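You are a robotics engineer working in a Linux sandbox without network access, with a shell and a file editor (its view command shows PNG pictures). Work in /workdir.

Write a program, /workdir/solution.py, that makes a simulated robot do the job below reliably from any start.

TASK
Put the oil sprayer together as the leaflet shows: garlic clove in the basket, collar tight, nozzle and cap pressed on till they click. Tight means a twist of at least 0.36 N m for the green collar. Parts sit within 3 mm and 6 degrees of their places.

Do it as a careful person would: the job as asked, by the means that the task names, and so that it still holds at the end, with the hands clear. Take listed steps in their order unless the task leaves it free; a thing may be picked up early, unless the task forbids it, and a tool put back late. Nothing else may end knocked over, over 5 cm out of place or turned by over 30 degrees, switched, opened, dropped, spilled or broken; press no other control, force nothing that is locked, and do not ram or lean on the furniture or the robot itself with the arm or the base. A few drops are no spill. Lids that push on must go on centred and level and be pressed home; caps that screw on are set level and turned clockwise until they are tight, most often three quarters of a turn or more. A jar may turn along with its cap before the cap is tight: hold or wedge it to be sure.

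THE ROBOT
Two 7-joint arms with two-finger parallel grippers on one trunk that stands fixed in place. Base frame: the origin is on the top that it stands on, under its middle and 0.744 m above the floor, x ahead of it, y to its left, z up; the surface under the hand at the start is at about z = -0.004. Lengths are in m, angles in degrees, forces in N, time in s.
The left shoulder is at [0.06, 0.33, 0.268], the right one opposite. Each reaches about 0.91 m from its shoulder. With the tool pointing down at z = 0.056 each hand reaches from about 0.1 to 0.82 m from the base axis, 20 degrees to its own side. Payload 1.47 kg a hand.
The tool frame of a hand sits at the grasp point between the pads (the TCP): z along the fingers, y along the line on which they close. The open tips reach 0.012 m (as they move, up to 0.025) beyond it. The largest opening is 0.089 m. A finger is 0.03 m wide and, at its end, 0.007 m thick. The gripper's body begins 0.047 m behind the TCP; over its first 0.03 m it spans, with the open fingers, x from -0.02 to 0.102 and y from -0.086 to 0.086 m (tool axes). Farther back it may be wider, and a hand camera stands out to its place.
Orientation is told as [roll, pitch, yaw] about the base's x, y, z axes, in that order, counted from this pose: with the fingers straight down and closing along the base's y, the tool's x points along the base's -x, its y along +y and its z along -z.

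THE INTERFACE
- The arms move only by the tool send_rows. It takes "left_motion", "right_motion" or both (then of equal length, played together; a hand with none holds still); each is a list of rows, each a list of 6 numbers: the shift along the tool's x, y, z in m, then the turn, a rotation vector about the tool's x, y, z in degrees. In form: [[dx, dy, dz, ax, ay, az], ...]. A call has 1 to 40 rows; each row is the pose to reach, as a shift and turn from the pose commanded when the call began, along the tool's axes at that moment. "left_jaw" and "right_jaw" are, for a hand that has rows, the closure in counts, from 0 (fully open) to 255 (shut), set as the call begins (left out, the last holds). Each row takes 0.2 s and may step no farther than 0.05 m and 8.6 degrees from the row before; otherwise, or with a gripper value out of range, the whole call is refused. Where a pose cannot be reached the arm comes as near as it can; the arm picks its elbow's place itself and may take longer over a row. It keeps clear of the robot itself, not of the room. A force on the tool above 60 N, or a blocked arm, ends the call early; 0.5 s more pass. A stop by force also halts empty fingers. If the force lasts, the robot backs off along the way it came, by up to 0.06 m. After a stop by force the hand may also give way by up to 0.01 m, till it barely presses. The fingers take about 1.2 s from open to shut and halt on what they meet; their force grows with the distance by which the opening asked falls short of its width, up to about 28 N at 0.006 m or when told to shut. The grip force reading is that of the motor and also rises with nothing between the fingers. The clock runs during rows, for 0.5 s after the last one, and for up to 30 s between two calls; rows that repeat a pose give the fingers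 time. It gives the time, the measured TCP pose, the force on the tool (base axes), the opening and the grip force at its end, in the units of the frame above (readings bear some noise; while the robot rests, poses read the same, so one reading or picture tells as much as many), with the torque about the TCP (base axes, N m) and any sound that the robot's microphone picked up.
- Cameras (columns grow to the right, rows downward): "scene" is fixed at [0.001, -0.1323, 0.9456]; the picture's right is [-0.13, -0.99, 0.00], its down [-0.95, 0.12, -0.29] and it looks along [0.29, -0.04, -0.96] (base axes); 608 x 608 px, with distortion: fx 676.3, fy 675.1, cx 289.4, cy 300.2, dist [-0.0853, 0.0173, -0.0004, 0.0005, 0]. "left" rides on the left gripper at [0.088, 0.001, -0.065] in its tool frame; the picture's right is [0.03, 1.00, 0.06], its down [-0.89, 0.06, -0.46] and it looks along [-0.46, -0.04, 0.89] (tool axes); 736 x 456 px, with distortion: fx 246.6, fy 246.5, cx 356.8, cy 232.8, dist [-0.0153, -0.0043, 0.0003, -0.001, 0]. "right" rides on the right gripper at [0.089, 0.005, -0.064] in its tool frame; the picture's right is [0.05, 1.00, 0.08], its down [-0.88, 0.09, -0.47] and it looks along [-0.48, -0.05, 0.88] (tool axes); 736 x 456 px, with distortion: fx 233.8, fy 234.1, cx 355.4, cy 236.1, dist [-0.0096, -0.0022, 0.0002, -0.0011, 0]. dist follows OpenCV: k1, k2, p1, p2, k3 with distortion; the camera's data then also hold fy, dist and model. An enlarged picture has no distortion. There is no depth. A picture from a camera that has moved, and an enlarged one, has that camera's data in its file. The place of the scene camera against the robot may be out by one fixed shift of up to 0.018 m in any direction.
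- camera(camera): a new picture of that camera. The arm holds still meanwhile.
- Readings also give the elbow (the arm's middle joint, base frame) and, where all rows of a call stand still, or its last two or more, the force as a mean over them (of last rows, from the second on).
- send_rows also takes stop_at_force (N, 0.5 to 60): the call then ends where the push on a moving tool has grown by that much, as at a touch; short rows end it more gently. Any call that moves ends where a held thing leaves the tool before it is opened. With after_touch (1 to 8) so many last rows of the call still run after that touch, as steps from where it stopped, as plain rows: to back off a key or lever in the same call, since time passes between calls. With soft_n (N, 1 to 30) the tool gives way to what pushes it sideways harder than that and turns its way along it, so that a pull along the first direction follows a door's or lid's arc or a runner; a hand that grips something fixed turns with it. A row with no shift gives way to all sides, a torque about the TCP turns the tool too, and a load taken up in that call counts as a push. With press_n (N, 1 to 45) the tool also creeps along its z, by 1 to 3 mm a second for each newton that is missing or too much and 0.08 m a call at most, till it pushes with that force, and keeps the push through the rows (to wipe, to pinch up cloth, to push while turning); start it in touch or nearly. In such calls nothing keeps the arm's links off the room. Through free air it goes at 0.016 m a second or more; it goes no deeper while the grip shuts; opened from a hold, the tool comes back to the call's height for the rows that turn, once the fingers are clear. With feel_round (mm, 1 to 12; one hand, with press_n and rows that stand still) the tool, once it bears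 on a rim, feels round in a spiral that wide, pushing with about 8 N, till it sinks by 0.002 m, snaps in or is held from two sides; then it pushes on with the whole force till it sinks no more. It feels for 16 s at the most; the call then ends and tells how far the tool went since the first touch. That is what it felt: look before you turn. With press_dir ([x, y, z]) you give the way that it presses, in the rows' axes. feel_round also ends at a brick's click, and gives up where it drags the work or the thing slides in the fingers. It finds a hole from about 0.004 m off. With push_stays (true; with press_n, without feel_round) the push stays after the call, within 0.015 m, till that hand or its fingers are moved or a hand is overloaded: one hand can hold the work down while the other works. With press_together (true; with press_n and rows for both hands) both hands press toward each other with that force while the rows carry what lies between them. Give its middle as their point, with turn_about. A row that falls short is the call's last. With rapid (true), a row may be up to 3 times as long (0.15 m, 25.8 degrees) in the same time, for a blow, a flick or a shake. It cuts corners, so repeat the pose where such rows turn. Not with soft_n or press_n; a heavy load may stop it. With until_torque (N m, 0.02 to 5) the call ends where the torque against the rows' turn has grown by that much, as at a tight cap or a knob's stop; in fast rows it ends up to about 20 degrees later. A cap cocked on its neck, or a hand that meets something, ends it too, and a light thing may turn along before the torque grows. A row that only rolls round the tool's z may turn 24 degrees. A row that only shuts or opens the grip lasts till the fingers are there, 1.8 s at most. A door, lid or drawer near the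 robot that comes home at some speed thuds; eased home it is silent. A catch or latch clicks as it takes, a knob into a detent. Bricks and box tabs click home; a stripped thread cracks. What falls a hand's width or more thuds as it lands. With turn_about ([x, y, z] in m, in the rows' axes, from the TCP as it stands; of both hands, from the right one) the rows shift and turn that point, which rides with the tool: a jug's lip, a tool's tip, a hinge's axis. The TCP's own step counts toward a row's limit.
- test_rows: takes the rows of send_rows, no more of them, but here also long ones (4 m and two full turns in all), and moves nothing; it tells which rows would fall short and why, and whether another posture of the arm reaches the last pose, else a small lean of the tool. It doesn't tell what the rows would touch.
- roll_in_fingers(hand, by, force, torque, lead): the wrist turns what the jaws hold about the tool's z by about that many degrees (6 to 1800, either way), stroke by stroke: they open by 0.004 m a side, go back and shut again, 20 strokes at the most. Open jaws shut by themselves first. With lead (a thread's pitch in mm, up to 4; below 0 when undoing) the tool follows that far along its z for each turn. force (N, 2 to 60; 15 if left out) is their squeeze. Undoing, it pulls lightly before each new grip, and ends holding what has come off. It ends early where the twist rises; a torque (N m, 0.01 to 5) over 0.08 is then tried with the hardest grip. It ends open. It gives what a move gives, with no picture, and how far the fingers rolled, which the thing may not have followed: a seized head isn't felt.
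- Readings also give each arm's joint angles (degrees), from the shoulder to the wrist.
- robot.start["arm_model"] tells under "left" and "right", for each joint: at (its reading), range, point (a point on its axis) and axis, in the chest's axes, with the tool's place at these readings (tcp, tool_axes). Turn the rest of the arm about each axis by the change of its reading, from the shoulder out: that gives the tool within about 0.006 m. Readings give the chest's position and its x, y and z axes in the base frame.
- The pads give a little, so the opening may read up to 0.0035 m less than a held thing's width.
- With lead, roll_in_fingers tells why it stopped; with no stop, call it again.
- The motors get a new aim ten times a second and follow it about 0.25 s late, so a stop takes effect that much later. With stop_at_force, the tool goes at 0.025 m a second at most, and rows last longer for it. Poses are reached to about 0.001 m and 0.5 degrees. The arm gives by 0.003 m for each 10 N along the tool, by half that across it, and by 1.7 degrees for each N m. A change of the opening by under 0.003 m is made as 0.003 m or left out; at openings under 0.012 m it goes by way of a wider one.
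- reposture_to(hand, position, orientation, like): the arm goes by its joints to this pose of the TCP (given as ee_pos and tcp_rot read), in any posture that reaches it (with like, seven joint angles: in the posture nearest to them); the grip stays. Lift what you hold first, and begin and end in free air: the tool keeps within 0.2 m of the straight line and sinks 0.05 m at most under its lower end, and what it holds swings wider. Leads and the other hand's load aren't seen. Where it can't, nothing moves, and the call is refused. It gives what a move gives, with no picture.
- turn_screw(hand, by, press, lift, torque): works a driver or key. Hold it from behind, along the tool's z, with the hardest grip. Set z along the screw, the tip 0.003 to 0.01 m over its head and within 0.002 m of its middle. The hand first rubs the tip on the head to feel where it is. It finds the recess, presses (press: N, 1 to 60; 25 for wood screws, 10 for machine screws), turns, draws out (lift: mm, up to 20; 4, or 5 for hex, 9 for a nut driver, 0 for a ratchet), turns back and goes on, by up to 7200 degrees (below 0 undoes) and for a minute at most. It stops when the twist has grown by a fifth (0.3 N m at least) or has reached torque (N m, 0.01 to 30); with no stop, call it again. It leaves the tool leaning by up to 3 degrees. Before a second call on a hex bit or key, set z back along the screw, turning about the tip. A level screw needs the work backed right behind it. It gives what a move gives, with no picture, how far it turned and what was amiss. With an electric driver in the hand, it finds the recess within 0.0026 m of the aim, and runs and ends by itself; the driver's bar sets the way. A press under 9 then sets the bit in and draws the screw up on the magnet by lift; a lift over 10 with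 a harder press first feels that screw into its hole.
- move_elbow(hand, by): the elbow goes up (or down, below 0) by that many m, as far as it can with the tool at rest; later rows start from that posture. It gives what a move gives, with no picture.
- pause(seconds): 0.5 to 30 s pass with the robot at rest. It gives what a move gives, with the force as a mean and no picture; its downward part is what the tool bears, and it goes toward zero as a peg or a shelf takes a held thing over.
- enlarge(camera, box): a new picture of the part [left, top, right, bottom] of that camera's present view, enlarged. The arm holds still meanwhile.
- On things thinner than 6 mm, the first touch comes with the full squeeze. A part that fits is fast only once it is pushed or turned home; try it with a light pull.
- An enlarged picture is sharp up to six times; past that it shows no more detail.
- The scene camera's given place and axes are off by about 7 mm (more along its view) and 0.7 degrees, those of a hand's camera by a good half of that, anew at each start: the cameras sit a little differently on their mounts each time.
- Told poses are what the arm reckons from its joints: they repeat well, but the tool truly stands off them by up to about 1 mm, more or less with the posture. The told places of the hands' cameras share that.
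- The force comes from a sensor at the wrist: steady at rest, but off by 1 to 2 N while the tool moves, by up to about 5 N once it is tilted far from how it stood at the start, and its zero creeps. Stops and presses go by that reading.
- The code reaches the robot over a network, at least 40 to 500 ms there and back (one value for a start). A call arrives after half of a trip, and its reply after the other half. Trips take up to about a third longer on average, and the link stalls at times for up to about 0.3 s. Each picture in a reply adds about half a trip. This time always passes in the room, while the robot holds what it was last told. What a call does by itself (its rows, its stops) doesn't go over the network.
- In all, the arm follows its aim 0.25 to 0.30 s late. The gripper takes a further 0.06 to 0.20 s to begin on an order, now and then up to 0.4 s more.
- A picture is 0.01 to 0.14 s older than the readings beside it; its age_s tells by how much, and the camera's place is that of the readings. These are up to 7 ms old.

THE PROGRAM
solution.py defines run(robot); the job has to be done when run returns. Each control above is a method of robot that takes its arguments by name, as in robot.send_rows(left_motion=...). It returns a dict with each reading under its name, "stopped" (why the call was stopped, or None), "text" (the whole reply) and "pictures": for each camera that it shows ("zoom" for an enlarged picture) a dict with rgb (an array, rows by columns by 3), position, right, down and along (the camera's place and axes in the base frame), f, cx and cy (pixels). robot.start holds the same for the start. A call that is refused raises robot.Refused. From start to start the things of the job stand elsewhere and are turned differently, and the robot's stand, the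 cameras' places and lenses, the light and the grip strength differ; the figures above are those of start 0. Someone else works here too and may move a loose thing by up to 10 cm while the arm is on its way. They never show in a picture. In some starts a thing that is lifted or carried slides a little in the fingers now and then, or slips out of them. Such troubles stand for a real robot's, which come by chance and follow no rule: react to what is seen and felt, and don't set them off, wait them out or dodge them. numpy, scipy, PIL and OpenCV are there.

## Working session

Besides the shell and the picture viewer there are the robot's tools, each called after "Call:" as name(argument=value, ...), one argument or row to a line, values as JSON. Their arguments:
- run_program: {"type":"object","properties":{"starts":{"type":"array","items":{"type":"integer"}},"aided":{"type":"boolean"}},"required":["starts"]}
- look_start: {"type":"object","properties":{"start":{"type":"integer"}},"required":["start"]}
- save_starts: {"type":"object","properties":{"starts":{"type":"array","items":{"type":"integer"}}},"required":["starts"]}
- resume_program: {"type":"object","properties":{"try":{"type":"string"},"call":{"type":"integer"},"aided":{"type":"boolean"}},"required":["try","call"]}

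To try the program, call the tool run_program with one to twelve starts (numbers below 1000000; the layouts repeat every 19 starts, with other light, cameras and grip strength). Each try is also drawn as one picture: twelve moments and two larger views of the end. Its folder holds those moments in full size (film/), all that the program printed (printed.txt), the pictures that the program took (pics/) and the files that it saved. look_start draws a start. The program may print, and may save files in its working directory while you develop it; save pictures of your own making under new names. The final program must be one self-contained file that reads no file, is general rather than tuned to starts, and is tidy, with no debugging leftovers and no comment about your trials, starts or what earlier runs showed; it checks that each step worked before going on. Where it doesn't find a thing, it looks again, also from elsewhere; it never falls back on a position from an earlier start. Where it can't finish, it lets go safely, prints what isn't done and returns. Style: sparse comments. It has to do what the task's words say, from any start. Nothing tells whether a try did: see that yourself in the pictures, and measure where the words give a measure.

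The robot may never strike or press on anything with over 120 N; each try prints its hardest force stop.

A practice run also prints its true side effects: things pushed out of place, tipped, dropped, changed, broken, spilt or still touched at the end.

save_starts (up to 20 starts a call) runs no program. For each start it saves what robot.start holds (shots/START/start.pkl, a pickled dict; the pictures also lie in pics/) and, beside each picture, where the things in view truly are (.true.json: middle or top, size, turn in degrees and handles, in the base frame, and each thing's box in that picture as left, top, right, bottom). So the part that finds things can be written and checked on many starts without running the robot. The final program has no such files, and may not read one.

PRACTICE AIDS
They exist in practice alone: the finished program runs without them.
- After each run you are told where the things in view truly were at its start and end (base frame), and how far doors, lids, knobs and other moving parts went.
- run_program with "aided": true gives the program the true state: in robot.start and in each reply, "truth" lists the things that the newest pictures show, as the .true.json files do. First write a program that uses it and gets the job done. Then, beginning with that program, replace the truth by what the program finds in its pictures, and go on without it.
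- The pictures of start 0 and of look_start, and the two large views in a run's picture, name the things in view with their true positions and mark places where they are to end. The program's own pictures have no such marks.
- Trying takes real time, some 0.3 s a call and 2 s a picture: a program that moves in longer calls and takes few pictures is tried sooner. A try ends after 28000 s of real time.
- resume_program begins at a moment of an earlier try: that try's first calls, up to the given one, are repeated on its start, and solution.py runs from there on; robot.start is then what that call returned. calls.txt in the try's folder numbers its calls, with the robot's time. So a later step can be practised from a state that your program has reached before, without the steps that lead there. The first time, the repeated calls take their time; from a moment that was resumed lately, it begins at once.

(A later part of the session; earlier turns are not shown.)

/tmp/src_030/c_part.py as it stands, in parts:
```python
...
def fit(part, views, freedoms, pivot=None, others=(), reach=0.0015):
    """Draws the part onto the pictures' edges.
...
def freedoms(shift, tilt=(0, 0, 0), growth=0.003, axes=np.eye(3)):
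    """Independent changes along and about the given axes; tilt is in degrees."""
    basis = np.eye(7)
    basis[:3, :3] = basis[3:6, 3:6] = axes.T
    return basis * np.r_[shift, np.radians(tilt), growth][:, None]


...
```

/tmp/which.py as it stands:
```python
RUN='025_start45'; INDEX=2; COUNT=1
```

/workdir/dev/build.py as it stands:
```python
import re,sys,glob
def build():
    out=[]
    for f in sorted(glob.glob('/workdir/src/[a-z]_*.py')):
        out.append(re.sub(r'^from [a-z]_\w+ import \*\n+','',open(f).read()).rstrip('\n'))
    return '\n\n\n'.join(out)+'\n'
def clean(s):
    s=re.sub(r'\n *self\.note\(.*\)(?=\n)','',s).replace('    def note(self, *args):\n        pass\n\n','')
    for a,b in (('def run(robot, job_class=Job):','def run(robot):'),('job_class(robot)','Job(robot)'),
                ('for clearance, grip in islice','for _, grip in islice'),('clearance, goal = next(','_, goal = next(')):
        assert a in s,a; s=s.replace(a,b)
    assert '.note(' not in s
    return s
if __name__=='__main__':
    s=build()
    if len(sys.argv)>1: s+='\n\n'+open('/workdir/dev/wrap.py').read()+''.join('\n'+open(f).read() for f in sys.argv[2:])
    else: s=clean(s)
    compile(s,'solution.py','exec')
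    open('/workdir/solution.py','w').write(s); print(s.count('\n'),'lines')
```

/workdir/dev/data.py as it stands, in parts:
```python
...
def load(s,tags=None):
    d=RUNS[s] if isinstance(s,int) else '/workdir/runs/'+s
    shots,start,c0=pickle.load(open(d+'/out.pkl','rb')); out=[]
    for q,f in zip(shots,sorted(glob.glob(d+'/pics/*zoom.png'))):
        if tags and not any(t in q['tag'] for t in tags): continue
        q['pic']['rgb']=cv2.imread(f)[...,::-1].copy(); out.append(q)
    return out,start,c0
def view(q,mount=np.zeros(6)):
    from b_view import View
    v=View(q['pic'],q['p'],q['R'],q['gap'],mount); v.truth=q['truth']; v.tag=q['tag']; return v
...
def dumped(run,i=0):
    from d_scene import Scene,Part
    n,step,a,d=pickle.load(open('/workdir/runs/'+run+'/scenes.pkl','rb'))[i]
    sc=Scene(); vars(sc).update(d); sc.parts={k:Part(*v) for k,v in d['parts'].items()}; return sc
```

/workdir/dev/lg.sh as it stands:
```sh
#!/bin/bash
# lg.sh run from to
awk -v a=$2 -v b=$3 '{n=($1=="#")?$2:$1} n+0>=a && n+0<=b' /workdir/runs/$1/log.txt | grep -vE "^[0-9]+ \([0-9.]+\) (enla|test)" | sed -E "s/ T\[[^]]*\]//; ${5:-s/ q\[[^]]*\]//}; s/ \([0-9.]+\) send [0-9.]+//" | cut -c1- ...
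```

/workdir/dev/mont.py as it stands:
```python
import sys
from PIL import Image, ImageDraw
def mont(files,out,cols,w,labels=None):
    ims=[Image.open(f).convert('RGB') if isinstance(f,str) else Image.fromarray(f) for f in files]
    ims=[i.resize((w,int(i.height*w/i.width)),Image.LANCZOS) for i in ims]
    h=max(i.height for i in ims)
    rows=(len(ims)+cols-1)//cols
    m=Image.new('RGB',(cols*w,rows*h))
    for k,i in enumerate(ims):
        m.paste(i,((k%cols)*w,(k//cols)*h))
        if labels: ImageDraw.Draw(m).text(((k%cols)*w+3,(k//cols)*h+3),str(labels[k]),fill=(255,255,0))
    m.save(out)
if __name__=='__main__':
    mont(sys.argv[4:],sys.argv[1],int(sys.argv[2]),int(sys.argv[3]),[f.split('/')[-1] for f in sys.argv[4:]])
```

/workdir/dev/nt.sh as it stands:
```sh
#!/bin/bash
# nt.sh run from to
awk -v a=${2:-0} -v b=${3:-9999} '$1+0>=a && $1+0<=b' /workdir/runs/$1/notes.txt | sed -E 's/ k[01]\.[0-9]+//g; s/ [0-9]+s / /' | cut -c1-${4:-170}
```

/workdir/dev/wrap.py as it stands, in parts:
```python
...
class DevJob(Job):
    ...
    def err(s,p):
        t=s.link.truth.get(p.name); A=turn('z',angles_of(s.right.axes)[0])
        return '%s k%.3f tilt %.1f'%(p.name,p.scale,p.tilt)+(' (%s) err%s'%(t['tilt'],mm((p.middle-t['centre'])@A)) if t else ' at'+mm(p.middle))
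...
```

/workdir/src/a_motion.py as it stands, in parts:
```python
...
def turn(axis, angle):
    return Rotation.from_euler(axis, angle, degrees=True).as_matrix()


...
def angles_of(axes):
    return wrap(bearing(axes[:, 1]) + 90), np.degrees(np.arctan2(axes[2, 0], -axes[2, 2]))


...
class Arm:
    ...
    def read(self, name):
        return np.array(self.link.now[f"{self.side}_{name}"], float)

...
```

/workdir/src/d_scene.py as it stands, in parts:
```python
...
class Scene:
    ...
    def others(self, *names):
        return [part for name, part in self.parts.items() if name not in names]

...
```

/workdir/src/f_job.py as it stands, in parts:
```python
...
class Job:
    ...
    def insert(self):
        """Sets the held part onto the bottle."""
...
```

```bash
cd /workdir && dev/nt.sh 040_start115 255 800 120 | grep -vE "confirm|STEP"
```

```text
258 held nozzle tilt 0.4 (0) err[0.0 -0.2 -0.2] 0.5223 moved[0.1 0.1 0.5]
260 lowered nozzle tilt 0.4 (6) err[0.2 -0.6 -0.8] 0.008271 (0, 0)
265 push [ 1.5 -0.1 14.3] [-0.0008 -0.0019 -0.0156]
271 inspect nozzle tilt 1.4 (47) err[0.9 -0.8 -3.8] 0.3356 moved[-1.7 -1.0 2.2]
277 push [ 0.1 -0.2  0.2] [-0.0017 -0.0014 -0.009 ]
280 inspect nozzle tilt 0.5 (90) err[-178.1 -112.5 135.7] 0.3147 moved[-0.6 -1.2 -3.3]
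291 push [-2.  -2.1 50.3] [ 0.0002  0.0004 -0.0004]
295 inspect nozzle tilt 0.4 (90) err[-179.4 -115.9 136.1] 0.273 moved[-1.7 -5.0 -2.9]
295 TROUBLE the nozzle is not on the bottle
324 SURVEY table -0.0033 k 0.929 true -0.0040 0.941 missing [] nozzle tilt 90.0 (90) err[0.0 -0.2 -1.2]
327 inspect nozzle tilt 1.4 (90) err[122.6 -195.9 141.2] 0.2221 moved[5.4 -3.7 2.2]
334 examine nozzle tilt 89.9 (90) err[0.4 -0.1 -1.0] 0.3168
336 grip 0.01139 [407.7 -39.3 22.6] h91 p0 g27 s0
341 carry 0.025 [321.1 -379.1 27.3] h40 p0 g27 s0
346 held nozzle tilt 90.8 (90) err[0.7 0.8 -0.3] 0.5141 moved[-0.1 0.6 0.1]
359 examine nozzle tilt 89.8 (90) err[0.3 0.5 -1.0] 0.2989
361 grip 0.01567 [325.1 -376.9 27.2] h40 p-25 g27 s90
366 carry 0.025 [311.7 -422.6 14.6] h70 p65 g27 s0
370 held nozzle tilt 0.2 (0) err[0.6 0.4 0.6] 0.5322 moved[-0.2 0.4 0.0]
383 examine nozzle tilt 0.1 (0) err[0.5 -0.3 -0.6] 0.4474
385 grip 0.01535 [321.3 -399.5 24.1] h-10 p0 g27 s0 D
390 carry 0.025 [215.2 -158.2 168.0] h40 p0 g27 s0
395 held nozzle tilt 0.3 (0) err[-0.6 0.3 -1.6] 0.4315 moved[0.0 0.1 -0.6]
400 lowered nozzle tilt 0.1 (3) err[-0.2 -0.2 -2.1] 0.006916 (0, 0)
404 push [ 2.5 -0.1 16.4] [-0.0011 -0.0006 -0.0112]
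409 inspect nozzle tilt 0.4 (180) err[-52.0 -21.3 142.1] 0.222 moved[3.7 -1.0 3.1]
409 TROUBLE the nozzle is not on the bottle
438 SURVEY table -0.0033 k 0.929 true -0.0040 0.941 missing [] nozzle tilt 179.8 (180) err[0.1 -0.1 0.1]
443 inspect nozzle tilt 0.7 (180) err[56.9 -33.9 140.9] 0.215 moved[5.4 -3.8 1.9]
450 examine nozzle tilt 179.7 (180) err[0.1 0.3 -0.8] 0.5077
452 grip -0.0023 [250.4 -102.1 25.9] h49 p-17 g27 s0
456 TROUBLE the fingers met something beside the nozzle
485 SURVEY table -0.0033 k 0.929 true -0.0040 0.941 missing [] nozzle tilt 179.7 (180) err[0.3 -0.1 -0.1]
490 inspect nozzle tilt 0.8 (180) err[57.1 -33.9 140.7] 0.218 moved[5.2 -3.5 1.7]
497 examine nozzle tilt 179.8 (180) err[0.2 0.4 -0.8] 0.53
500 grip -0.0003 [252.1 -105.4 25.9] h11 p-17 g27 s0
505 carry 0.025 [305.1 -378.1 31.1] h21 p-17 g27 s0
509 held nozzle tilt 178.7 (180) err[-0.6 -0.1 -0.9] 0.4296 moved[0.4 0.1 0.6]
522 examine nozzle tilt 179.8 (180) err[0.0 -0.1 -0.9] 0.499
524 grip 0.025 [301.1 -380.0 22.6] h-21 p0 g27 s0
529 carry 0.025 [300.4 -380.2 28.0] h-21 p0 g27 s0
532 held nozzle tilt 175.5 (180) err[-0.6 0.5 -0.9] 0.5197 moved[-0.6 0.6 0.5]
547 examine nozzle tilt 179.8 (180) err[0.4 -0.3 -0.6] 0.5002
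550 grip 0.025 [300.2 -380.6 22.6] h-48 p0 g27 s0
555 carry 0.025 [299.6 -379.9 28.1] h-18 p0 g27 s0
558 held nozzle tilt 177.9 (180) err[0.0 0.7 -0.5] 0.5299 moved[-0.3 0.4 0.6]
570 examine nozzle tilt 179.8 (180) err[0.0 0.4 -0.7] 0.4952
573 grip 0.025 [299.6 -380.0 22.6] h-46 p0 g27 s0
578 carry 0.025 [300.4 -380.5 28.4] h-46 p-0 g27 s0
581 held nozzle tilt 179.3 (180) err[0.0 0.3 -0.7] 0.4768 moved[-0.1 0.2 0.6]
596 examine nozzle tilt 180.0 (180) err[-0.2 -0.2 -0.9] 0.5031
598 grip 0.025 [300.2 -380.2 22.6] h6 p0 g27 s0
603 carry 0.025 [300.6 -379.9 27.8] h6 p0 g27 s0
606 held nozzle tilt 178.1 (180) err[-0.4 0.4 -1.0] 0.5238 moved[-0.3 0.6 0.5]
614 TROUBLE the nozzle does not stand up
643 SURVEY table -0.0033 k 0.929 true -0.0040 0.941 missing [] nozzle tilt 179.8 (180) err[-0.2 -0.3 -0.6]
649 examine nozzle tilt 179.9 (180) err[0.2 0.3 -1.1] 0.4798
651 grip 0.025 [300.6 -380.9 22.6] h5 p0 g27 s0
656 carry 0.025 [299.5 -380.0 28.8] h-5 p0 g27 s0
659 held nozzle tilt 178.0 (180) err[0.1 0.6 -0.9] 0.4689 moved[-0.3 -0.2 0.7]
674 examine nozzle tilt 179.9 (180) err[0.6 0.5 -1.0] 0.4835
676 grip 0.025 [299.4 -379.5 22.6] h39 p0 g27 s0
681 carry 0.025 [300.0 -380.0 28.6] h39 p-0 g27 s0
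684 held nozzle tilt 178.2 (180) err[-0.4 -0.2 -1.8] 0.4339 moved[-0.2 0.2 -0.1]
698 examine nozzle tilt 179.9 (180) err[0.2 -0.1 -0.7] 0.4788
700 grip 0.025 [301.1 -379.8 22.6] h63 p0 g27 s0
705 carry 0.025 [300.1 -379.7 28.2] h62 p-0 g27 s0
708 held nozzle tilt 177.9 (180) err[0.1 -0.3 -0.4] 0.4044 moved[-0.3 0.2 0.5]
722 examine nozzle tilt 180.0 (180) err[0.3 0.0 -1.1] 0.4682
724 grip 0.025 [300.0 -379.7 22.6] h31 p0 g27 s0
729 carry 0.025 [300.6 -379.6 28.6] h31 p0 g27 s0
732 held nozzle tilt 179.6 (180) err[-0.4 0.3 -1.3] 0.431 moved[-0.1 0.1 0.4]
745 examine nozzle tilt 179.9 (180) err[0.4 0.4 -1.0] 0.4938
748 grip 0.025 [300.6 -379.6 22.6] h-80 p0 g27 s0
753 carry 0.025 [300.0 -380.2 28.7] h-80 p0 g27 s0
756 held nozzle tilt 178.1 (180) err[-0.4 0.2 -0.9] 0.4987 moved[-0.3 0.2 0.6]
761 TROUBLE the nozzle does not stand up
790 SURVEY table -0.0033 k 0.929 true -0.0040 0.941 missing [] nozzle tilt 179.8 (180) err[0.1 0.2 -0.3]
798 examine nozzle tilt 179.7 (180) err[-0.2 0.1 -0.9] 0.4716
```

```bash
cd /workdir && dev/lg.sh 040_start115 244 270 150; dev/lg.sh 040_start115 388 406 150;  dev/nt.sh 040_start115 798 960 120 | grep -vE "STEP" | grep -E "grip|lowered|push|confirm pump|inspect"; grep -E "inspect (pump|collar)|confirm (pump|collar)" runs/040_start115/notes.txt | head -6
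```

```text
244 (1.5) repo 527.8 l [284.2 2.4 290.7] [-12.6 39.7 10.8] F[-0.3 0.5 -0.1] g72.1   collar 229 -152 113 y-74.0 t0
245 (1.2) repo 529.6 l [323.1 206.1 358.5] [-3.6 10.6 5.5] F[-0.1 0.3 0.2] g72.1   collar 229 -152 113 y-74.0 t0
246 (1.4) repo 531.6 l [327.1 422.6 360.0] [0.3 -0.2 0.1] F[-0.2 0.5 0.4] g72.1   collar 229 -152 113 y-74.0 t0
# 246 STEP install nozzle
247 r [265.0 -331.4 229.5] [0.0 -9.8 179.7] F[0.3 -0.2 0.1] g26.8   nozzle 263 -332 4 y124.0 t0
# 248 grip 0.025 [264.8 -331.4 24.6] h0 p-10 g27 s0 D
# 249 confirm nozzle k0.925 tilt 0.0 (0) err[0.1 0.8 -0.3] 0.3822
250 r [264.1 -331.8 59.5] [0.0 -9.9 -179.8] F[0.2 -0.3 0.2] g26.8   nozzle 263 -332 4 y124.0 t0
# 251 confirm nozzle k0.926 tilt 0.0 (0) err[-0.4 0.7 -0.2] 0.5503
252 r [265.5 -330.9 24.6] [0.0 -9.9 -179.9] F[0.2 -0.4 0.0] g26.8   nozzle 263 -332 4 y124.0 t0
253 r [265.2 -330.9 24.4] [0.1 -10.2 -179.9] F[0.4 -0.5 0.4] g14.9   nozzle 263 -331 4 y123.0 t0
# 253 carry 0.025 [232.7 -153.3 167.6] h0 p-10 g27 s0
254 r [265.9 -331.2 199.1] [0.1 -10.2 -179.9] F[0.2 -0.3 -0.1] g14.9   nozzle 263 -331 179 y123.0 t0
255 r [232.9 -152.8 199.7] [-0.2 -10.2 -179.9] F[0.3 -0.2 0.1] g14.9   nozzle 230 -153 180 y123.0 t0
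256 r [202.6 -153.4 198.9] [-0.2 -10.3 -179.9] F[0.4 -0.4 0.1] g14.9   nozzle 200 -153 179 y123.0 t0
# 257 confirm pump k0.928 tilt 0.0 (0) err[1.8 0.4 2.6] 0.4815
# 258 held nozzle k0.926 tilt 0.4 (0) err[0.0 -0.2 -0.2] 0.5223 moved[0.1 0.1 0.5]
259 r [233.7 -152.5 179.7] [-0.2 -10.2 -179.9] F[0.0 -0.3 0.1] g14.9   nozzle 231 -152 160 y123.0 t0
260 r [233.7 -152.8 171.4] [-0.2 -10.2 -179.9] F[0.1 0.0 0.5] g14.9 row 4: touch  nozzle 231 -152 152 y122.0 t6
# 260 lowered nozzle k0.926 tilt 0.4 (6) err[0.2 -0.6 -0.8] 0.008271 (0, 0)
261 r [234.1 -152.9 170.0] [-0.3 -10.2 -179.8] F[-0.8 -0.3 7.8] g14.9   nozzle 231 -153 150 y122.0 t6
262 r [233.8 -152.5 169.3] [-0.5 -10.0 -179.9] F[0.4 -1.2 14.1] g14.9   nozzle 231 -152 150 y122.0 t6
263 r [234.7 -152.8 165.9] [-0.7 -9.8 -179.8] F[1.3 0.7 15.5] g14.9   nozzle 232 -153 149 y116.0 t12
264 r [234.3 -152.7 163.7] [-0.8 -9.6 -179.8] F[2.2 0.0 19.8] g14.9   nozzle 232 -153 149 y112.0 t14
265 r [232.9 -154.7 155.8] [-0.6 -9.9 -179.8] F[1.5 -0.4 14.4] g14.9   nozzle 229 -154 147 y105.0 t47
# 265 push [ 1.5 -0.1 14.3] [-0.0008 -0.0019 -0.0156]
266 r [231.2 -154.7 157.4] [-0.2 -10.3 -179.9] F[-0.1 -0.3 2.1] g14.9   nozzle 227 -155 149 y105.0 t47
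267 r [232.4 -153.5 157.7] [-0.2 -10.3 -179.9] F[0.0 -0.6 1.3] g14.9   nozzle 228 -153 149 y105.0 t47
268 r [232.3 -153.5 157.7] [-0.2 -10.3 -179.9] F[0.3 -0.3 0.2] g17.2   nozzle 228 -153 149 y105.0 t47
269 r [232.4 -153.5 157.7] [-0.2 -10.3 -179.9] F[0.4 -0.2 0.2] g27.2   nozzle 228 -153 149 y105.0 t47
270 r [232.1 -153.4 207.9] [-0.2 -10.2 -179.9] F[0.4 -0.3 0.0] g27.2   nozzle 228 -153 149 y105.0 t47
# 388 confirm nozzle k0.929 tilt 0.1 (0) err[0.1 0.8 -0.6] 0.5372
389 r [320.6 -398.9 24.3] [0.0 0.2 169.6] F[0.8 -0.3 0.2] g26.8   nozzle 321 -400 4 y-145.0 t0
390 r [320.6 -399.0 24.4] [0.0 0.3 169.6] F[0.7 -0.4 0.2] g15.2   nozzle 321 -399 4 y-145.0 t0
# 390 carry 0.025 [215.2 -158.2 168.0] h40 p0 g27 s0
391 r [321.4 -399.2 199.5] [0.1 0.2 169.6] F[0.9 -0.4 0.1] g15.2   nozzle 322 -400 179 y-145.0 t0
392 r [213.9 -158.8 199.7] [-0.2 0.6 -140.2] F[0.7 -0.2 0.0] g15.2   nozzle 215 -158 180 y-95.0 t0
393 r [190.9 -177.7 200.0] [-0.2 0.5 -140.2] F[0.6 -0.4 -0.2] g15.2   nozzle 192 -177 180 y-95.0 t0
# 394 confirm pump k0.928 tilt 0.0 (0) err[1.4 -0.1 2.6] 0.4791
# 395 held nozzle k0.929 tilt 0.3 (0) err[-0.6 0.3 -1.6] 0.4315 moved[0.0 0.1 -0.6]
396 r [217.3 -157.9 180.8] [-0.2 0.3 -140.2] F[0.5 -0.3 0.0] g15.2   nozzle 218 -157 161 y-95.0 t0
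397 r [217.3 -157.9 180.8] [-0.2 0.3 -140.2] F[0.6 -0.4 0.0] g15.2   nozzle 218 -157 161 y-95.0 t0
398 r [216.3 -158.2 180.8] [-0.2 0.3 -140.2] F[0.6 -0.3 0.0] g15.2   nozzle 217 -157 161 y-95.0 t0
399 r [216.3 -158.2 180.8] [-0.2 0.3 -140.2] F[0.5 -0.3 -0.1] g15.2   nozzle 217 -157 161 y-95.0 t0
400 r [217.6 -156.8 171.5] [-0.1 0.3 -140.2] F[0.7 -0.3 2.5] g15.2 row 4: touch  nozzle 218 -156 152 y-95.0 t3
# 400 lowered nozzle k0.929 tilt 0.1 (3) err[-0.2 -0.2 -2.1] 0.006916 (0, 0)
401 r [217.0 -157.7 170.1] [-0.2 0.5 -140.2] F[1.0 0.4 7.9] g15.2   nozzle 218 -157 150 y-95.0 t3
402 r [217.3 -157.3 169.3] [-0.1 0.6 -140.1] F[0.0 -1.0 16.2] g15.2   nozzle 218 -157 150 y-95.0 t5
403 r [217.1 -157.1 165.1] [0.0 0.8 -140.0] F[1.4 -0.4 16.5] g15.2   nozzle 218 -156 149 y-94.0 t8
404 r [216.5 -157.4 160.3] [0.0 0.9 -140.0] F[3.0 -0.4 16.3] g14.9   nozzle 218 -156 149 y-94.0 t8
# 404 push [ 2.5 -0.1 16.4] [-0.0011 -0.0006 -0.0112]
405 r [217.4 -158.7 162.6] [-0.2 0.3 -140.2] F[0.5 -0.8 1.0] g14.9   nozzle 219 -158 152 y-94.0 t9
406 r [217.4 -158.5 162.6] [-0.2 0.3 -140.2] F[0.5 -0.4 -0.1] g16.8   nozzle 247 -106 4 y-71.0 t180
801 grip 0.004249 [300.0 -380.3 22.6] h-94 p0 g27 s0
825 grip 0.025 [260.1 -480.3 22.6] h-72 p0 g27 s0
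847 grip 0.025 [264.1 -483.8 26.5] h-40 p-25 g27 s90
873 grip 0.025 [232.2 -532.1 25.8] h-146 p-20 g27 s90
900 grip 0.025 [241.0 -519.8 24.4] h-50 p0 g27 s0 D
910 confirm pump tilt 0.0 (0) err[1.3 -0.2 2.8] 0.5162
916 lowered nozzle tilt 0.6 (2) err[-0.5 0.3 -1.5] 0.007438 (0, 0)
920 push [ 0.3 -0.3 20.2] [-0.0003 -0.0003 -0.01  ]
925 inspect nozzle tilt 0.3 (0) err[-1.3 0.5 -2.0] 0.4338 moved[-0.4 0.1 6.9]
934 push [-0.3 -0.7  1.1] [-0.0007 -0.0009 -0.0085]
937 inspect nozzle tilt 1.1 (1) err[-0.2 0.1 -1.6] 0.4019 moved[0.6 -1.5 -1.7]
940 grip 0.01539 [358.9 -275.1 32.8] h30 p0 g51 s0 D
952 lowered cap tilt 0.3 (0) err[0.1 0.5 -0.9] -0.0001345 (0, 0)
956 inspect cap tilt 0.3 (0) err[0.0 0.0 -0.0] 0.6016 moved[0.7 0.0 0.9]
99 248s confirm pump k0.933 tilt 0.0 (0) err[0.5 0.2 0.4] 0.5861
101 253s confirm pump k0.932 tilt 0.0 (0) err[0.3 0.1 0.4] 0.5655
114 277s inspect pump k0.928 tilt 0.9 (0) err[1.1 0.3 1.5] 0.571 moved[1.9 -0.2 1.7]
118 281s confirm collar k0.928 tilt 0.0 (0) err[0.3 0.6 0.0] 0.4637
120 287s confirm collar k0.932 tilt 0.0 (0) err[0.2 0.6 0.1] 0.4631
126 299s confirm pump k0.928 tilt 0.0 (0) err[1.0 0.4 1.6] 0.5898
```

```bash
cd /workdir && cat > /tmp/nz.py <<'EOF'
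import glob,re,sys
for f in sorted(glob.glob('runs/0[34]*/notes.txt')+glob.glob('runs/029*/notes.txt')):
    if len(sys.argv)>1 and not f.startswith('runs/'+sys.argv[1]): continue
    L=open(f).read().split('\n'); sv=[l for l in L if 'SURVEY' in l]
    for i,l in enumerate(L):
        if 'lowered nozzle' in l:
            c=[x for x in L[:i] if 'confirm pump' in x][-1]; h=[x for x in L[:i] if 'held nozzle' in x][-1]
            e=lambda s:(re.search(r'err(\[.*?\])',s) or [0,''])[1]
            w=sv[0].split()
            try: print(f[5:-10].replace('_start',' '),'dt %.1f dk %.1f'%((float(w[4])-float(w[8]))*1e3,(float(w[6])-float(w[9]))*100),'pump',e(c),'noz',e(h),'t',re.search(r'\((\d+)\)',l)[1],'hi %.1f'%(float(l.split('] ')[1].split()[0])*1e3),re.sub(r'\s+',' ',L[i+1].split('push')[-1])[:48])
            except Exception as x: pass
            break
EOF
python /tmp/nz.py
```

```text
030 71 dt 0.7 dk 0.1 pump [0.0 0.3 0.4] noz [-0.4 0.2 0.8] t 0 hi 6.2  [ 0.1 1.8 14.5] [ 0.0004 -0.0001 -0.0049]
030 72 dt 0.1 dk -0.3 pump [0.4 0.2 0.4] noz [-0.1 0.0 -0.7] t 0 hi 7.6  [ 2.8 -0.2 16.3] [-0.0012 0.0004 -0.008 ]
030 73 dt 0.5 dk 0.1 pump [1.2 0.3 1.0] noz [-0.0 0.3 0.4] t 1 hi 8.5  [ 1.3 -2.4 32.2] [-0.0005 -0.0001 -0.0094]
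030 74 dt 0.8 dk -0.5 pump [0.8 -0.3 1.9] noz [-0.8 -0.1 -0.1] t 0 hi 8.6  [ 2.1 0. 26.1] [ 0.0003 0.0001 -0.0089]
030 76 dt 0.1 dk -0.5 pump [0.1 0.6 0.6] noz [-0.1 0.8 -0.1] t 1 hi 8.4  [-0.3 -0.2 30.9] [-0.0003 -0.0001 -0.0092]
030 77 dt 1.1 dk -0.5 pump [0.3 -0.4 1.4] noz [0.1 -0.0 0.6] t 2 hi 5.9  [ 0.8 0.5 11.8] [ 0.0006 0.0002 -0.0054]
030 79 dt 0.2 dk -0.2 pump [1.1 -0.2 0.3] noz [0.6 0.0 -0.6] t 1 hi 6.4  [-0.2 0.1 17.8] [-0.0004 -0.0001 -0.0066]
030 80 dt 0.4 dk 0.1 pump [-0.2 0.8 0.9] noz [0.3 0.2 0.3] t 0 hi 5.9  [ 1.8 1.3 16.8] [-0.0002 0.0003 -0.006 ]
030 81 dt -0.2 dk -0.2 pump [0.2 0.8 0.2] noz [0.0 0.2 0.1] t 0 hi 4.9  [ 1.6 -0.1 11.6] [ 0.0001 0.0003 -0.0035]
032 82 dt -1.1 dk -1.6 pump [1.6 1.3 3.2] noz [0.2 0.2 -0.3] t 4 hi 8.5  [ 1.4 2.2 17. ] [-0.0005 -0.0007 -0.0123]
032 83 dt 0.4 dk -0.3 pump [1.0 -0.4 0.7] noz [0.4 -0.0 -0.2] t 2 hi 8.6  [ 2.4 1.1 17.8] [ 0.0001 -0.0005 -0.0087]
032 84 dt -0.7 dk -0.2 pump [-0.3 -0.0 0.9] noz [-0.6 -0.2 -0.7] t 2 hi 10.0  [ 1.9 -2.9 19.8] [-0.0015 0.0006 -0.0152]
032 85 dt -0.1 dk -1.2 pump [1.3 -0.1 2.0] noz [-0.2 -0.1 -0.3] t 1 hi 9.2  [ 0.7 -1.2 31.2] [-0.0002 -0.0003 -0.0099]
032 86 dt -0.1 dk -0.8 pump [1.2 -0.1 1.9] noz [-0.2 0.1 0.3] t 2 hi 8.5  [ 2.6 -0.1 20.6] [-0.0003 -0.0009 -0.0116]
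032 87 dt 0.6 dk -0.3 pump [1.0 0.1 1.2] noz [-0.5 -0.0 0.3] t 0 hi 7.9  [ 0.7 0.2 31.1] [-0.0005 0. -0.0093]
032 88 dt -0.8 dk -0.4 pump [0.5 0.4 0.1] noz [-0.6 0.2 -0.6] t 0 hi 8.5  [ 0.5 -0.2 26.8] [-0.0006 -0.0003 -0.009 ]
032 89 dt -3.0 dk 0.5 pump [0.3 0.9 -0.9] noz [-1.1 0.9 -2.2] t 0 hi 5.5  [-0.2 -0.2 12.1] [ 0. -0.0008 -0.0056]
032 90 dt 0.4 dk 0.0 pump [0.6 0.3 0.3] noz [-0.5 0.0 -0.1] t 0 hi 8.7  [ 0.9 1.3 29.8] [-0.0005 -0.0008 -0.0125]
032 94 dt 0.3 dk 0.1 pump [0.6 0.7 1.1] noz [-0.2 0.2 -0.2] t 1 hi 7.1  [ 2.9 0.3 30.5] [-0.0002 0. -0.0121]
032 95 dt -0.2 dk -0.4 pump [0.2 0.6 1.1] noz [-0.3 1.1 0.2] t 0 hi 4.3  [ 0.3 -1.5 10.6] [ 0.0001 0.0002 -0.0047]
032 96 dt 0.5 dk -1.3 pump [1.7 -0.1 2.7] noz [0.3 0.5 0.3] t 1 hi 9.3  [-0.1 0.9 26.4] [-0.0001 -0.0008 -0.0091]
040 114 dt 0.8 dk -0.5 pump [0.2 0.4 1.4] noz [-0.1 1.0 0.6] t 0 hi 8.4  [ 0. 1.5 20.5] [-0.0003 -0.0003 -0.0108]
040 115 dt 0.7 dk -1.2 pump [1.8 0.4 2.6] noz [0.0 -0.2 -0.2] t 6 hi 8.3  [ 1.5 -0.1 14.3] [-0.0008 -0.0019 -0.0156]
040 116 dt 0.5 dk -0.5 pump [0.1 -0.2 0.9] noz [-0.7 0.7 -0.4] t 1 hi 6.6  [ 1.6 -0.4 17.4] [-0.0003 -0.0001 -0.0064]
040 117 dt 0.8 dk -0.1 pump [1.5 0.0 1.4] noz [-0.5 0.6 -0.3] t 0 hi 7.8  [ 0.5 1. 33.4] [-0.0008 -0.0003 -0.0131]
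040 119 dt -0.2 dk -0.2 pump [-0.0 -0.7 -0.2] noz [1.5 -0.1 0.9] t 0 hi 6.4  [-0.3 -0.4 12.1] [ 0.0001 -0.0002 -0.0051]
040 99 dt 0.2 dk 0.1 pump [0.2 -0.1 0.8] noz [-0.4 0.2 0.5] t 0 hi 8.9  [ 2.2 1. 20.7] [-0.0006 -0.0003 -0.0105]
```

```bash
cd /workdir && cat dev/data.py dev/res.py; python - <<'EOF'
import pickle
S=pickle.load(open('runs/040_start115/out.pkl','rb'))[0]
print([(s['n'],s['tag']) for s in S[13:48]])
print({k:v['size'] for k,v in S[20]['truth'].items() if len(k)<7})
EOF
```

```text
import pickle,glob,json,os,sys,numpy as np,cv2
sys.path.insert(0,'/workdir/src')
np.set_printoptions(precision=4,suppress=True,linewidth=200)
from mont import mont
RUNS={int(d.split('start')[1]):d for d in sorted(glob.glob('/workdir/runs/01[456]_*'))}
def load(s,tags=None):
    d=RUNS[s] if isinstance(s,int) else '/workdir/runs/'+s
    shots,start,c0=pickle.load(open(d+'/out.pkl','rb')); out=[]
    for q,f in zip(shots,sorted(glob.glob(d+'/pics/*zoom.png'))):
        if tags and not any(t in q['tag'] for t in tags): continue
        q['pic']['rgb']=cv2.imread(f)[...,::-1].copy(); out.append(q)
    return out,start,c0
def view(q,mount=np.zeros(6)):
    from b_view import View
    v=View(q['pic'],q['p'],q['R'],q['gap'],mount); v.truth=q['truth']; v.tag=q['tag']; return v
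def foot(t): return np.r_[t['centre'][:2],t['foot_top_z'][0]]
def survey(s):
    from b_view import calibrate
    S,st,c0=load(s,['survey']); V=[view(q) for q in S]; f=f'/workdir/dev/cache/{s}.pkl'
    if not os.path.exists(f):
        m,P=calibrate(V); pickle.dump((m,P,[v.offset for v in V]),open(f,'wb'))
    m,P,o=pickle.load(open(f,'rb'))
    for v,x in zip(V,o): v.correct(x)
    return V,m,P,S[-1]['truth']
def kz(T):
    return np.mean([T['bottle']['size'][2]/.118,T['basket']['size'][2]/.107]),np.mean([T[n]['foot_top_z'][0] for n in ('bottle','basket','seal','collar','cap','nozzle')])
def draw(v,parts,img=None,up=1,others=()):
    img=cv2.resize(v.rgb,None,fx=up,fy=up,interpolation=cv2.INTER_CUBIC) if img is None else img
    for p in parts:
        P,D,W=p.outline(v.origin,max(.001,5/up/v.pixels_per_m(p.middle)),[o for o in others if o is not p]); m=v.shows(P)
        for q,w in zip((v.project(P[m])+.5)*up-.5,W[m]): cv2.circle(img,(int(q[0]*16),int(q[1]*16)),14,(255,0,255) if w>W.max()*.9 else (0,255,255),-1,cv2.LINE_AA,4)
    return img
def scene(s,fresh=False):
    from d_scene import Scene
    V,m,P,T=survey(s); f=f'/workdir/dev/cache/scene{s}.pkl'
    if fresh or not os.path.exists(f):
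        sc=Scene(); sc.survey(V,P); pickle.dump(sc,open(f,'wb'))
    return pickle.load(open(f,'rb')),V,m,T
def shots(run,tag):
    return load(run,[tag])[0]
def surveys(run):
    """list of (views, mount, features, truth) for each survey in a dev run"""
    from b_view import calibrate
    S=load(run,['survey'])[0]; return [S[i:i+13] for i in range(0,len(S)-12,13)]
def calibrated(run,i=0):
    from b_view import calibrate
    d='/workdir/runs/'+run; shots_=pickle.load(open(d+'/out.pkl','rb'))[0]; files=sorted(glob.glob(d+'/pics/*zoom.png'))
    S=[(q,f) for q,f in zip(shots_,files) if 'survey' in q['tag']][13*i:13*i+13]
    for q,f in S: q['pic']['rgb']=cv2.imread(f)[...,::-1].copy()
    V=[view(q) for q,_ in S]; f=f'/workdir/dev/cache/{run}_{i}.pkl'
    if not os.path.exists(f):
        m,P=calibrate(V); pickle.dump((m,P,[v.offset for v in V]),open(f,'wb'))
    m,P,o=pickle.load(open(f,'rb'))
    for v,x in zip(V,o): v.correct(x)
    return V,m,P,S[-1][0]['truth']
def dumped(run,i=0):
    from d_scene import Scene,Part
    n,step,a,d=pickle.load(open('/workdir/runs/'+run+'/scenes.pkl','rb'))[i]
    sc=Scene(); vars(sc).update(d); sc.parts={k:Part(*v) for k,v in d['parts'].items()}; return sc
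# res.py RUN INDEX COUNT [extra files]: builds a resume program; without INDEX lists the steps
import sys,pickle,os
S=pickle.load(open('/workdir/runs/%s/scenes.pkl'%sys.argv[1],'rb'))
if len(sys.argv)<3: print(*['%d:%s %s@%d'%(i,s[1],''.join(s[2]),s[0]) for i,s in enumerate(S)],sep=' | ')
else:
    open('/tmp/which.py','w').write('RUN=%r; INDEX=%s; COUNT=%s\n'%tuple(sys.argv[1:4]))
    os.system('python /workdir/dev/build.py dev /workdir/dev/x_resume.py /tmp/which.py '+' '.join(sys.argv[4:])); print('call',S[int(sys.argv[2])][:3])
[(33, 'basket pick'), (35, 'basket pick'), (41, 'basket insert'), (42, 'basket look_at_load'), (48, 'basket inspect'), (52, 'clove pick'), (54, 'clove pick'), (60, 'clove insert'), (72, 'clove clove_inside'), (77, 'seal pick'), (79, 'seal pick'), (85, 'seal insert'), (86, 'seal look_at_load'), (95, 'seal inspect'), (99, 'pump pick'), (101, 'pump pick'), (107, 'pump insert'), (108, 'pump look_at_load'), (114, 'pump inspect'), (118, 'collar pick'), (120, 'collar pick'), (126, 'collar insert'), (127, 'collar look_at_load'), (134, 'collar inspect'), (151, 'collar tighten'), (232, 'collar inspect'), (249, 'nozzle pick'), (251, 'nozzle pick'), (257, 'nozzle insert'), (258, 'nozzle look_at_load'), (271, 'nozzle inspect'), (280, 'nozzle inspect'), (295, 'nozzle inspect'), (300, 'nozzle survey'), (302, 'nozzle survey')]
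{'bottle': [0.055, 0.055, 0.111], 'basket': [0.039, 0.039, 0.101], 'clove': [0.023, 0.015, 0.013], 'seal': [0.039, 0.039, 0.01], 'pump': [0.037, 0.037, 0.067], 'collar': [0.049, 0.049, 0.03], 'nozzle': [0.015, 0.015, 0.016], 'cap': [0.04, 0.04, 0.037]}
```

```bash
cd /workdir && cat > /tmp/tri.py <<'EOF'
import sys; sys.path.insert(0,'/workdir/dev')
from data import *
from f_job import *
cv2.setNumThreads(1)
rows=[]
for d in sorted(glob.glob('runs/030_*')+glob.glob('runs/032_*')+glob.glob('runs/033_*')+glob.glob('runs/040_*')):
    r=d[5:]
    try: S=load(r,['clove insert','clove_inside'])[0][-2:]
    except Exception: continue
    if len(S)<2 or 'insert' not in S[0]['tag']: continue
    V=[view(q,q['mount']) for q in S]; T=S[1]['truth']
    if T['basket']['centre']!=S[0]['truth']['basket']['centre']: continue
    k=sum(max(T[n]['size']) for n in ('bottle','basket','pump','collar','seal','cap'))/(118+107+71+52+41+42)*1000
    i=[j for j,s in enumerate(pickle.load(open(d+'/scenes.pkl','rb'))) if s[2]==('seal',)][0]
    sc=dumped(r,i); p=sc.parts['basket']; A=turn('z',angles_of(V[0].hand[1])[0])
    top=np.r_[T['basket']['centre'][:2],(T['basket']['foot_top_z'][1]+T['basket']['centre'][2]+k*.0535)/2]
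    o=[p.scale-k]; txt=''
    for views,play,pv in ((V[:1],freedoms([.003,.003,.001],growth=.003),p.middle),(V,freedoms([.003,.003,.001],growth=.003),p.middle),(V,freedoms([.003,.003,.001],growth=.015),p.foot),(V[:1],freedoms([.003,.003,.0005],growth=.015),p.foot)):
        q=fit(p,views,play,pv,sc.others('basket')); e=(q.top-top)@A*1e3; o+=[q.scale-k,*e]; txt+=' | %.1f [%.1f %.1f %.1f]'%((q.scale-k)*100,*e)
    rows.append(o); print(r[:3],r[9:],'%.1f'%((sc.scale-k)*100),txt)
rows=np.array(rows)[:,1:].reshape(len(rows),-1,4)*[100,1,1,1]; print(rows.mean(0).round(2),rows.std(0).round(2))
EOF
python /tmp/tri.py
```

```text
030 73 -0.0  | 0.0 [0.1 -0.3 0.6] | 0.6 [-0.7 -0.6 -0.6] | 1.0 [-0.8 -0.7 -0.8] | -0.0 [0.1 -0.3 0.6]
030 77 -0.9  | -0.8 [0.2 -0.9 0.3] | -0.5 [-0.4 -0.8 -0.5] | -0.2 [-0.4 -0.8 -0.6] | -0.8 [0.2 -0.9 0.3]
030 78 -0.9  | -0.8 [-0.5 -0.3 0.1] | -1.1 [0.2 -0.4 0.8] | -1.3 [0.2 -0.4 0.8] | -0.8 [-0.5 -0.3 0.1]
030 80 -0.1  | -0.1 [0.3 0.0 0.5] | 0.0 [0.3 0.3 0.4] | 0.1 [0.3 0.3 0.3] | -0.2 [0.3 0.0 0.5]
032 82 -1.5  | -1.3 [1.6 0.4 2.2] | -1.0 [1.4 0.7 1.9] | -0.8 [1.4 0.7 1.8] | -1.5 [1.6 0.4 2.2]
032 84 0.0  | 0.0 [0.1 0.3 0.5] | 0.3 [-0.2 0.4 -0.0] | 0.4 [-0.2 0.4 -0.0] | 0.0 [0.1 0.3 0.5]
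032 86 -0.8  | -0.8 [0.2 0.3 1.0] | -0.9 [0.5 -0.0 1.5] | -1.0 [0.5 -0.0 1.5] | -0.9 [0.2 0.3 1.0]
032 90 -0.1  | -0.1 [-0.2 -0.5 -0.1] | -0.3 [0.2 -0.1 0.5] | -0.4 [0.2 -0.1 0.6] | -0.1 [-0.2 -0.5 -0.1]
033 91 -0.6  | -0.5 [0.1 0.3 0.4] | -0.4 [-0.2 0.6 -0.2] | -0.3 [-0.2 0.6 -0.2] | -0.4 [0.1 0.3 0.4]
040 99 -0.0  | -0.1 [0.3 0.2 1.2] | 0.1 [0.1 0.4 1.0] | 0.1 [0.1 0.4 1.0] | -0.0 [0.3 0.2 1.2]
[[-0.45  0.22 -0.06  0.66]
 [-0.33  0.11  0.04  0.47]
 [-0.25  0.1   0.04  0.44]
 [-0.48  0.22 -0.06  0.67]] [[0.44 0.51 0.4  0.62]
 [0.54 0.55 0.5  0.8 ]
 [0.65 0.55 0.5  0.83]
 [0.48 0.51 0.4  0.63]]
```

```bash
cd /workdir; cat > /tmp/nz2.py <<'EOF'
import glob,re,sys
n=0
for f in sorted(glob.glob('runs/0[1234]*/log.txt')):
    L=open(f).read().split('\n')
    I=[i for i,l in enumerate(L) if 'lowered nozzle' in l]
    if not I: continue
    i=I[0]; o=[]; snap=False; n+=1
    for l in L[i-1:i+20]:
        if l.startswith('#'):
            if 'push' in l: break
            continue
        m=re.search(r' r \[\S+ \S+ (\S+)\].*F\[\S+ \S+ (\S+)\].*nozzle \S+ \S+ (\S+) y\S+ t(\d+)',l)
        if m: o.append([float(x) for x in m.groups()]); snap|='snap' in l
    if o and (not snap or o[0][0]-o[-1][0]>11.5): print(f[5:-8].replace('_start',' '),'SNAP' if snap else 'no',' '.join('%.1f/%.0fN/%.0f/t%.0f'%(o[0][0]-a,b,o[0][2]-c,d) for a,b,c,d in o), len(I), sum('TROUBLE' in l for l in L[i:]))
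print(n)
EOF
python /tmp/nz2.py
```

```text
018 11 no 0.0/2N/0/t0 1.0/5N/1/t0 1.6/9N/1/t0 1.9/12N/2/t0 1 6
018 2 no 0.0/-3N/0/t1 0.0/2N/0/t0 0.0/8N/0/t0 0.4/11N/1/t0 1 0
025 11 no 0.0/2N/0/t3 1.1/7N/1/t3 1.7/12N/2/t3 1 6
025 38 no 0.0/2N/0/t3 1.1/7N/1/t2 1.5/12N/1/t2 17 6
025 41 no 0.0/2N/0/t0 1.0/8N/1/t0 1.5/12N/2/t0 2 6
025 42 no 0.0/-2N/0/t1 -0.8/-0N/1/t1 -50.7/-0N/1/t1 -115.7/-0N/1/t1 -194.8/-0N/1/t1 -174.9/-0N/1/t1 -115.2/-0N/1/t1 -116.1/-0N/1/t1 -113.9/-0N/1/t1 -114.9/-0N/1/t1 -116.2/-0N/1/t1 1 2
025 44 no 0.0/1N/0/t0 1.4/8N/1/t0 1.8/12N/1/t0 5 6
025 47 no 0.0/1N/0/t1 1.1/7N/1/t1 1.9/12N/2/t1 11 6
025 48 no 0.0/0N/0/t1 1.5/5N/2/t1 2.7/12N/3/t0 1 1
026 11 no 0.0/2N/0/t1 1.4/7N/1/t1 2.0/14N/2/t1 3.9/17N/3/t2 6.0/22N/4/t3 9.8/21N/4/t2 14.6/22N/4/t2 1 0
030 74 no 0.0/2N/0/t0 1.1/9N/1/t0 1.9/16N/2/t0 2.7/23N/3/t1 4.7/26N/4/t5 8.9/26N/4/t5 1 0
032 82 no 0.0/2N/0/t4 1.4/8N/1/t4 2.5/14N/2/t5 4.6/16N/3/t10 8.0/19N/3/t10 12.3/17N/4/t7 1 0
032 83 no 0.0/2N/0/t2 1.7/8N/1/t2 2.3/16N/2/t2 3.0/23N/2/t4 8.7/18N/3/t6 1 0
032 84 no 0.0/2N/0/t2 1.4/8N/1/t2 2.4/13N/2/t2 4.1/17N/3/t2 7.7/18N/4/t3 8.0/25N/4/t2 15.2/20N/4/t0 1 0
032 86 no 0.0/3N/0/t2 1.2/9N/2/t2 2.0/16N/2/t3 4.0/20N/3/t8 6.9/23N/3/t11 11.6/22N/4/t12 1 0
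032 90 SNAP 0.0/1N/0/t0 0.8/8N/1/t0 2.0/16N/2/t0 2.3/25N/3/t1 3.6/30N/4/t1 4.8/38N/5/t2 12.5/30N/9/t1 1 0
032 94 no 0.0/2N/0/t1 0.6/7N/1/t0 1.5/14N/2/t0 1.8/22N/2/t0 3.4/26N/4/t2 5.1/29N/4/t5 5.8/35N/4/t5 12.1/31N/4/t5 1 0
040 114 no 0.0/2N/0/t0 1.1/8N/1/t0 1.7/14N/2/t0 3.5/18N/2/t3 7.0/17N/2/t3 10.8/21N/2/t2 1 4
040 115 no 0.0/0N/0/t6 1.4/8N/2/t6 2.1/14N/2/t6 5.5/16N/3/t12 7.7/20N/3/t14 15.6/14N/5/t47 3 5
040 117 SNAP 0.0/2N/0/t0 0.9/7N/1/t0 1.8/13N/2/t1 2.1/22N/2/t1 3.7/27N/4/t1 4.8/32N/4/t1 7.9/33N/5/t2 13.1/34N/9/t2 1 0
040 99 no 0.0/1N/0/t0 1.3/6N/1/t0 2.0/14N/2/t1 3.0/20N/2/t1 6.3/21N/3/t3 10.5/20N/3/t1 1 0
39
```

```bash
cd /workdir; cat > /tmp/bias.py <<'EOF'
import glob,re,sys,numpy as np,collections
np.set_printoptions(precision=2,suppress=True)
D=collections.defaultdict(list)
for f in sorted(sum([glob.glob('runs/%s*/notes.txt'%a) for a in sys.argv[1:]],[])):
    L=open(f).read().split('\n')
    for i,l in enumerate(L):
        if ' lowered ' in l and l.endswith('(0, 0)') and ' held ' in L[i-1]:
            e=lambda s:np.array(re.search(r'err\[(.*?)\]',s)[1].split(),float)
            a,b=e(L[i-2]),e(L[i-1])
            if max(abs(a).max(),abs(b).max())<5: D[l.split()[3]].append(np.r_[a,b,a-b])
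for n,v in D.items(): print(n,len(v),np.mean(v,0),np.std(v,0)[6:])
EOF
python /tmp/bias.py 030 032 033 040; dev/nt.sh 040_start114 55 760 110 | grep -E "TROUBLE|grip|STEP|examine" | sed -E 's/err.*//'
```

```text
basket 41 [0.28 0.27 1.   0.   0.24 0.2  0.28 0.03 0.8 ] [0.46 0.42 0.74]
seal 38 [ 0.5   0.21  0.58 -0.1   0.21 -0.18  0.6   0.01  0.77] [0.87 0.42 1.02]
pump 38 [ 0.24  0.17 -0.24 -0.26  0.16 -0.    0.5   0.01 -0.24] [0.47 0.41 0.71]
collar 37 [ 0.46  0.15  0.61 -0.1   0.14 -0.13  0.56  0.01  0.74] [0.54 0.38 0.75]
nozzle 29 [ 0.69  0.18  1.16 -0.19  0.24 -0.15  0.89 -0.06  1.31] [0.8  0.45 1.17]
cap 28 [ 0.06  0.3  -0.3  -0.67  0.24 -0.35  0.74  0.06  0.05] [1.47 0.46 0.69]
56 examine bottle tilt 0.1 (0) 
58 grip 0.01777 [224.7 -134.4 119.8] h30 p0 g52 s0 D
64 TROUBLE the part slipped out of the fingers
94 STEP install basket
100 examine basket tilt 87.8 (88) 
102 grip 0.01272 [140.1 -165.0 30.2] h178 p31 g62 s0
127 examine basket tilt 87.9 (88) 
130 grip 0.025 [293.4 -472.2 26.6] h-122 p-35 g45 s88
150 examine basket tilt 0.3 (0) 
152 grip 0.025 [299.4 -479.8 119.2] h-30 p0 g52 s0 D
159 TROUBLE the part slipped out of the fingers
189 STEP install basket
197 examine basket tilt 87.7 (88) 
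204 examine basket tilt 87.7 (88) 
208 grip 0.01265 [246.6 -512.9 32.4] h-133 p0 g45 s0
229 examine basket tilt 88.1 (88) 
231 grip 0.01518 [310.3 -527.3 28.3] h-42 p-15 g45 s88
254 examine basket tilt 0.4 (0) 
256 grip 0.025 [300.1 -518.0 118.7] h-40 p0 g52 s0 D
273 STEP install clove
276 grip 0.02023 [364.6 -378.2 24.3] h38 p0 g28 s0 D
294 STEP install seal
297 grip 0.025 [247.6 -309.7 26.1] h10 p-17 g52 s0 D
314 STEP install pump
317 grip 0.01599 [307.0 -198.4 67.2] h60 p0 g27 s0 D
333 STEP install collar
336 grip 0.01412 [331.0 -259.6 27.4] h30 p0 g63 s0 D
352 STEP tighten
456 STEP install nozzle
459 grip 0.004862 [438.7 6.8 25.7] h160 p0 g28 s0 D
498 STEP install cap
501 grip 0.025 [206.4 -407.5 33.0] h-30 p-17 g54 s0 D
508 TROUBLE the part slipped out of the fingers
538 STEP install cap
544 examine cap tilt 89.5 (90) 
546 grip 0.01841 [188.7 -302.7 33.2] h35 p-31 g51 s0
569 examine cap tilt 89.9 (90) 
571 grip 0.01935 [301.4 -292.5 29.5] h55 p-25 g54 s90
584 TROUBLE the part slipped out of the fingers
614 STEP install cap
620 examine cap tilt 179.8 (180) 
622 grip 0.00571 [291.2 -310.6 25.5] h60 p-30 g53 s90
629 TROUBLE the part slipped out of the fingers
659 STEP install cap
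667 examine cap tilt 179.5 (180) 
674 examine cap tilt 179.5 (180) 
681 examine cap tilt 179.5 (180) 
683 grip 0.01482 [282.6 -356.3 25.6] h40 p-25 g54 s89
690 TROUBLE the part slipped out of the fingers
720 STEP install cap
726 examine cap tilt 0.1 (0) 
733 examine cap tilt 0.1 (0) 
736 grip 0.025 [258.5 -460.4 33.8] h-30 p0 g54 s0 D
```

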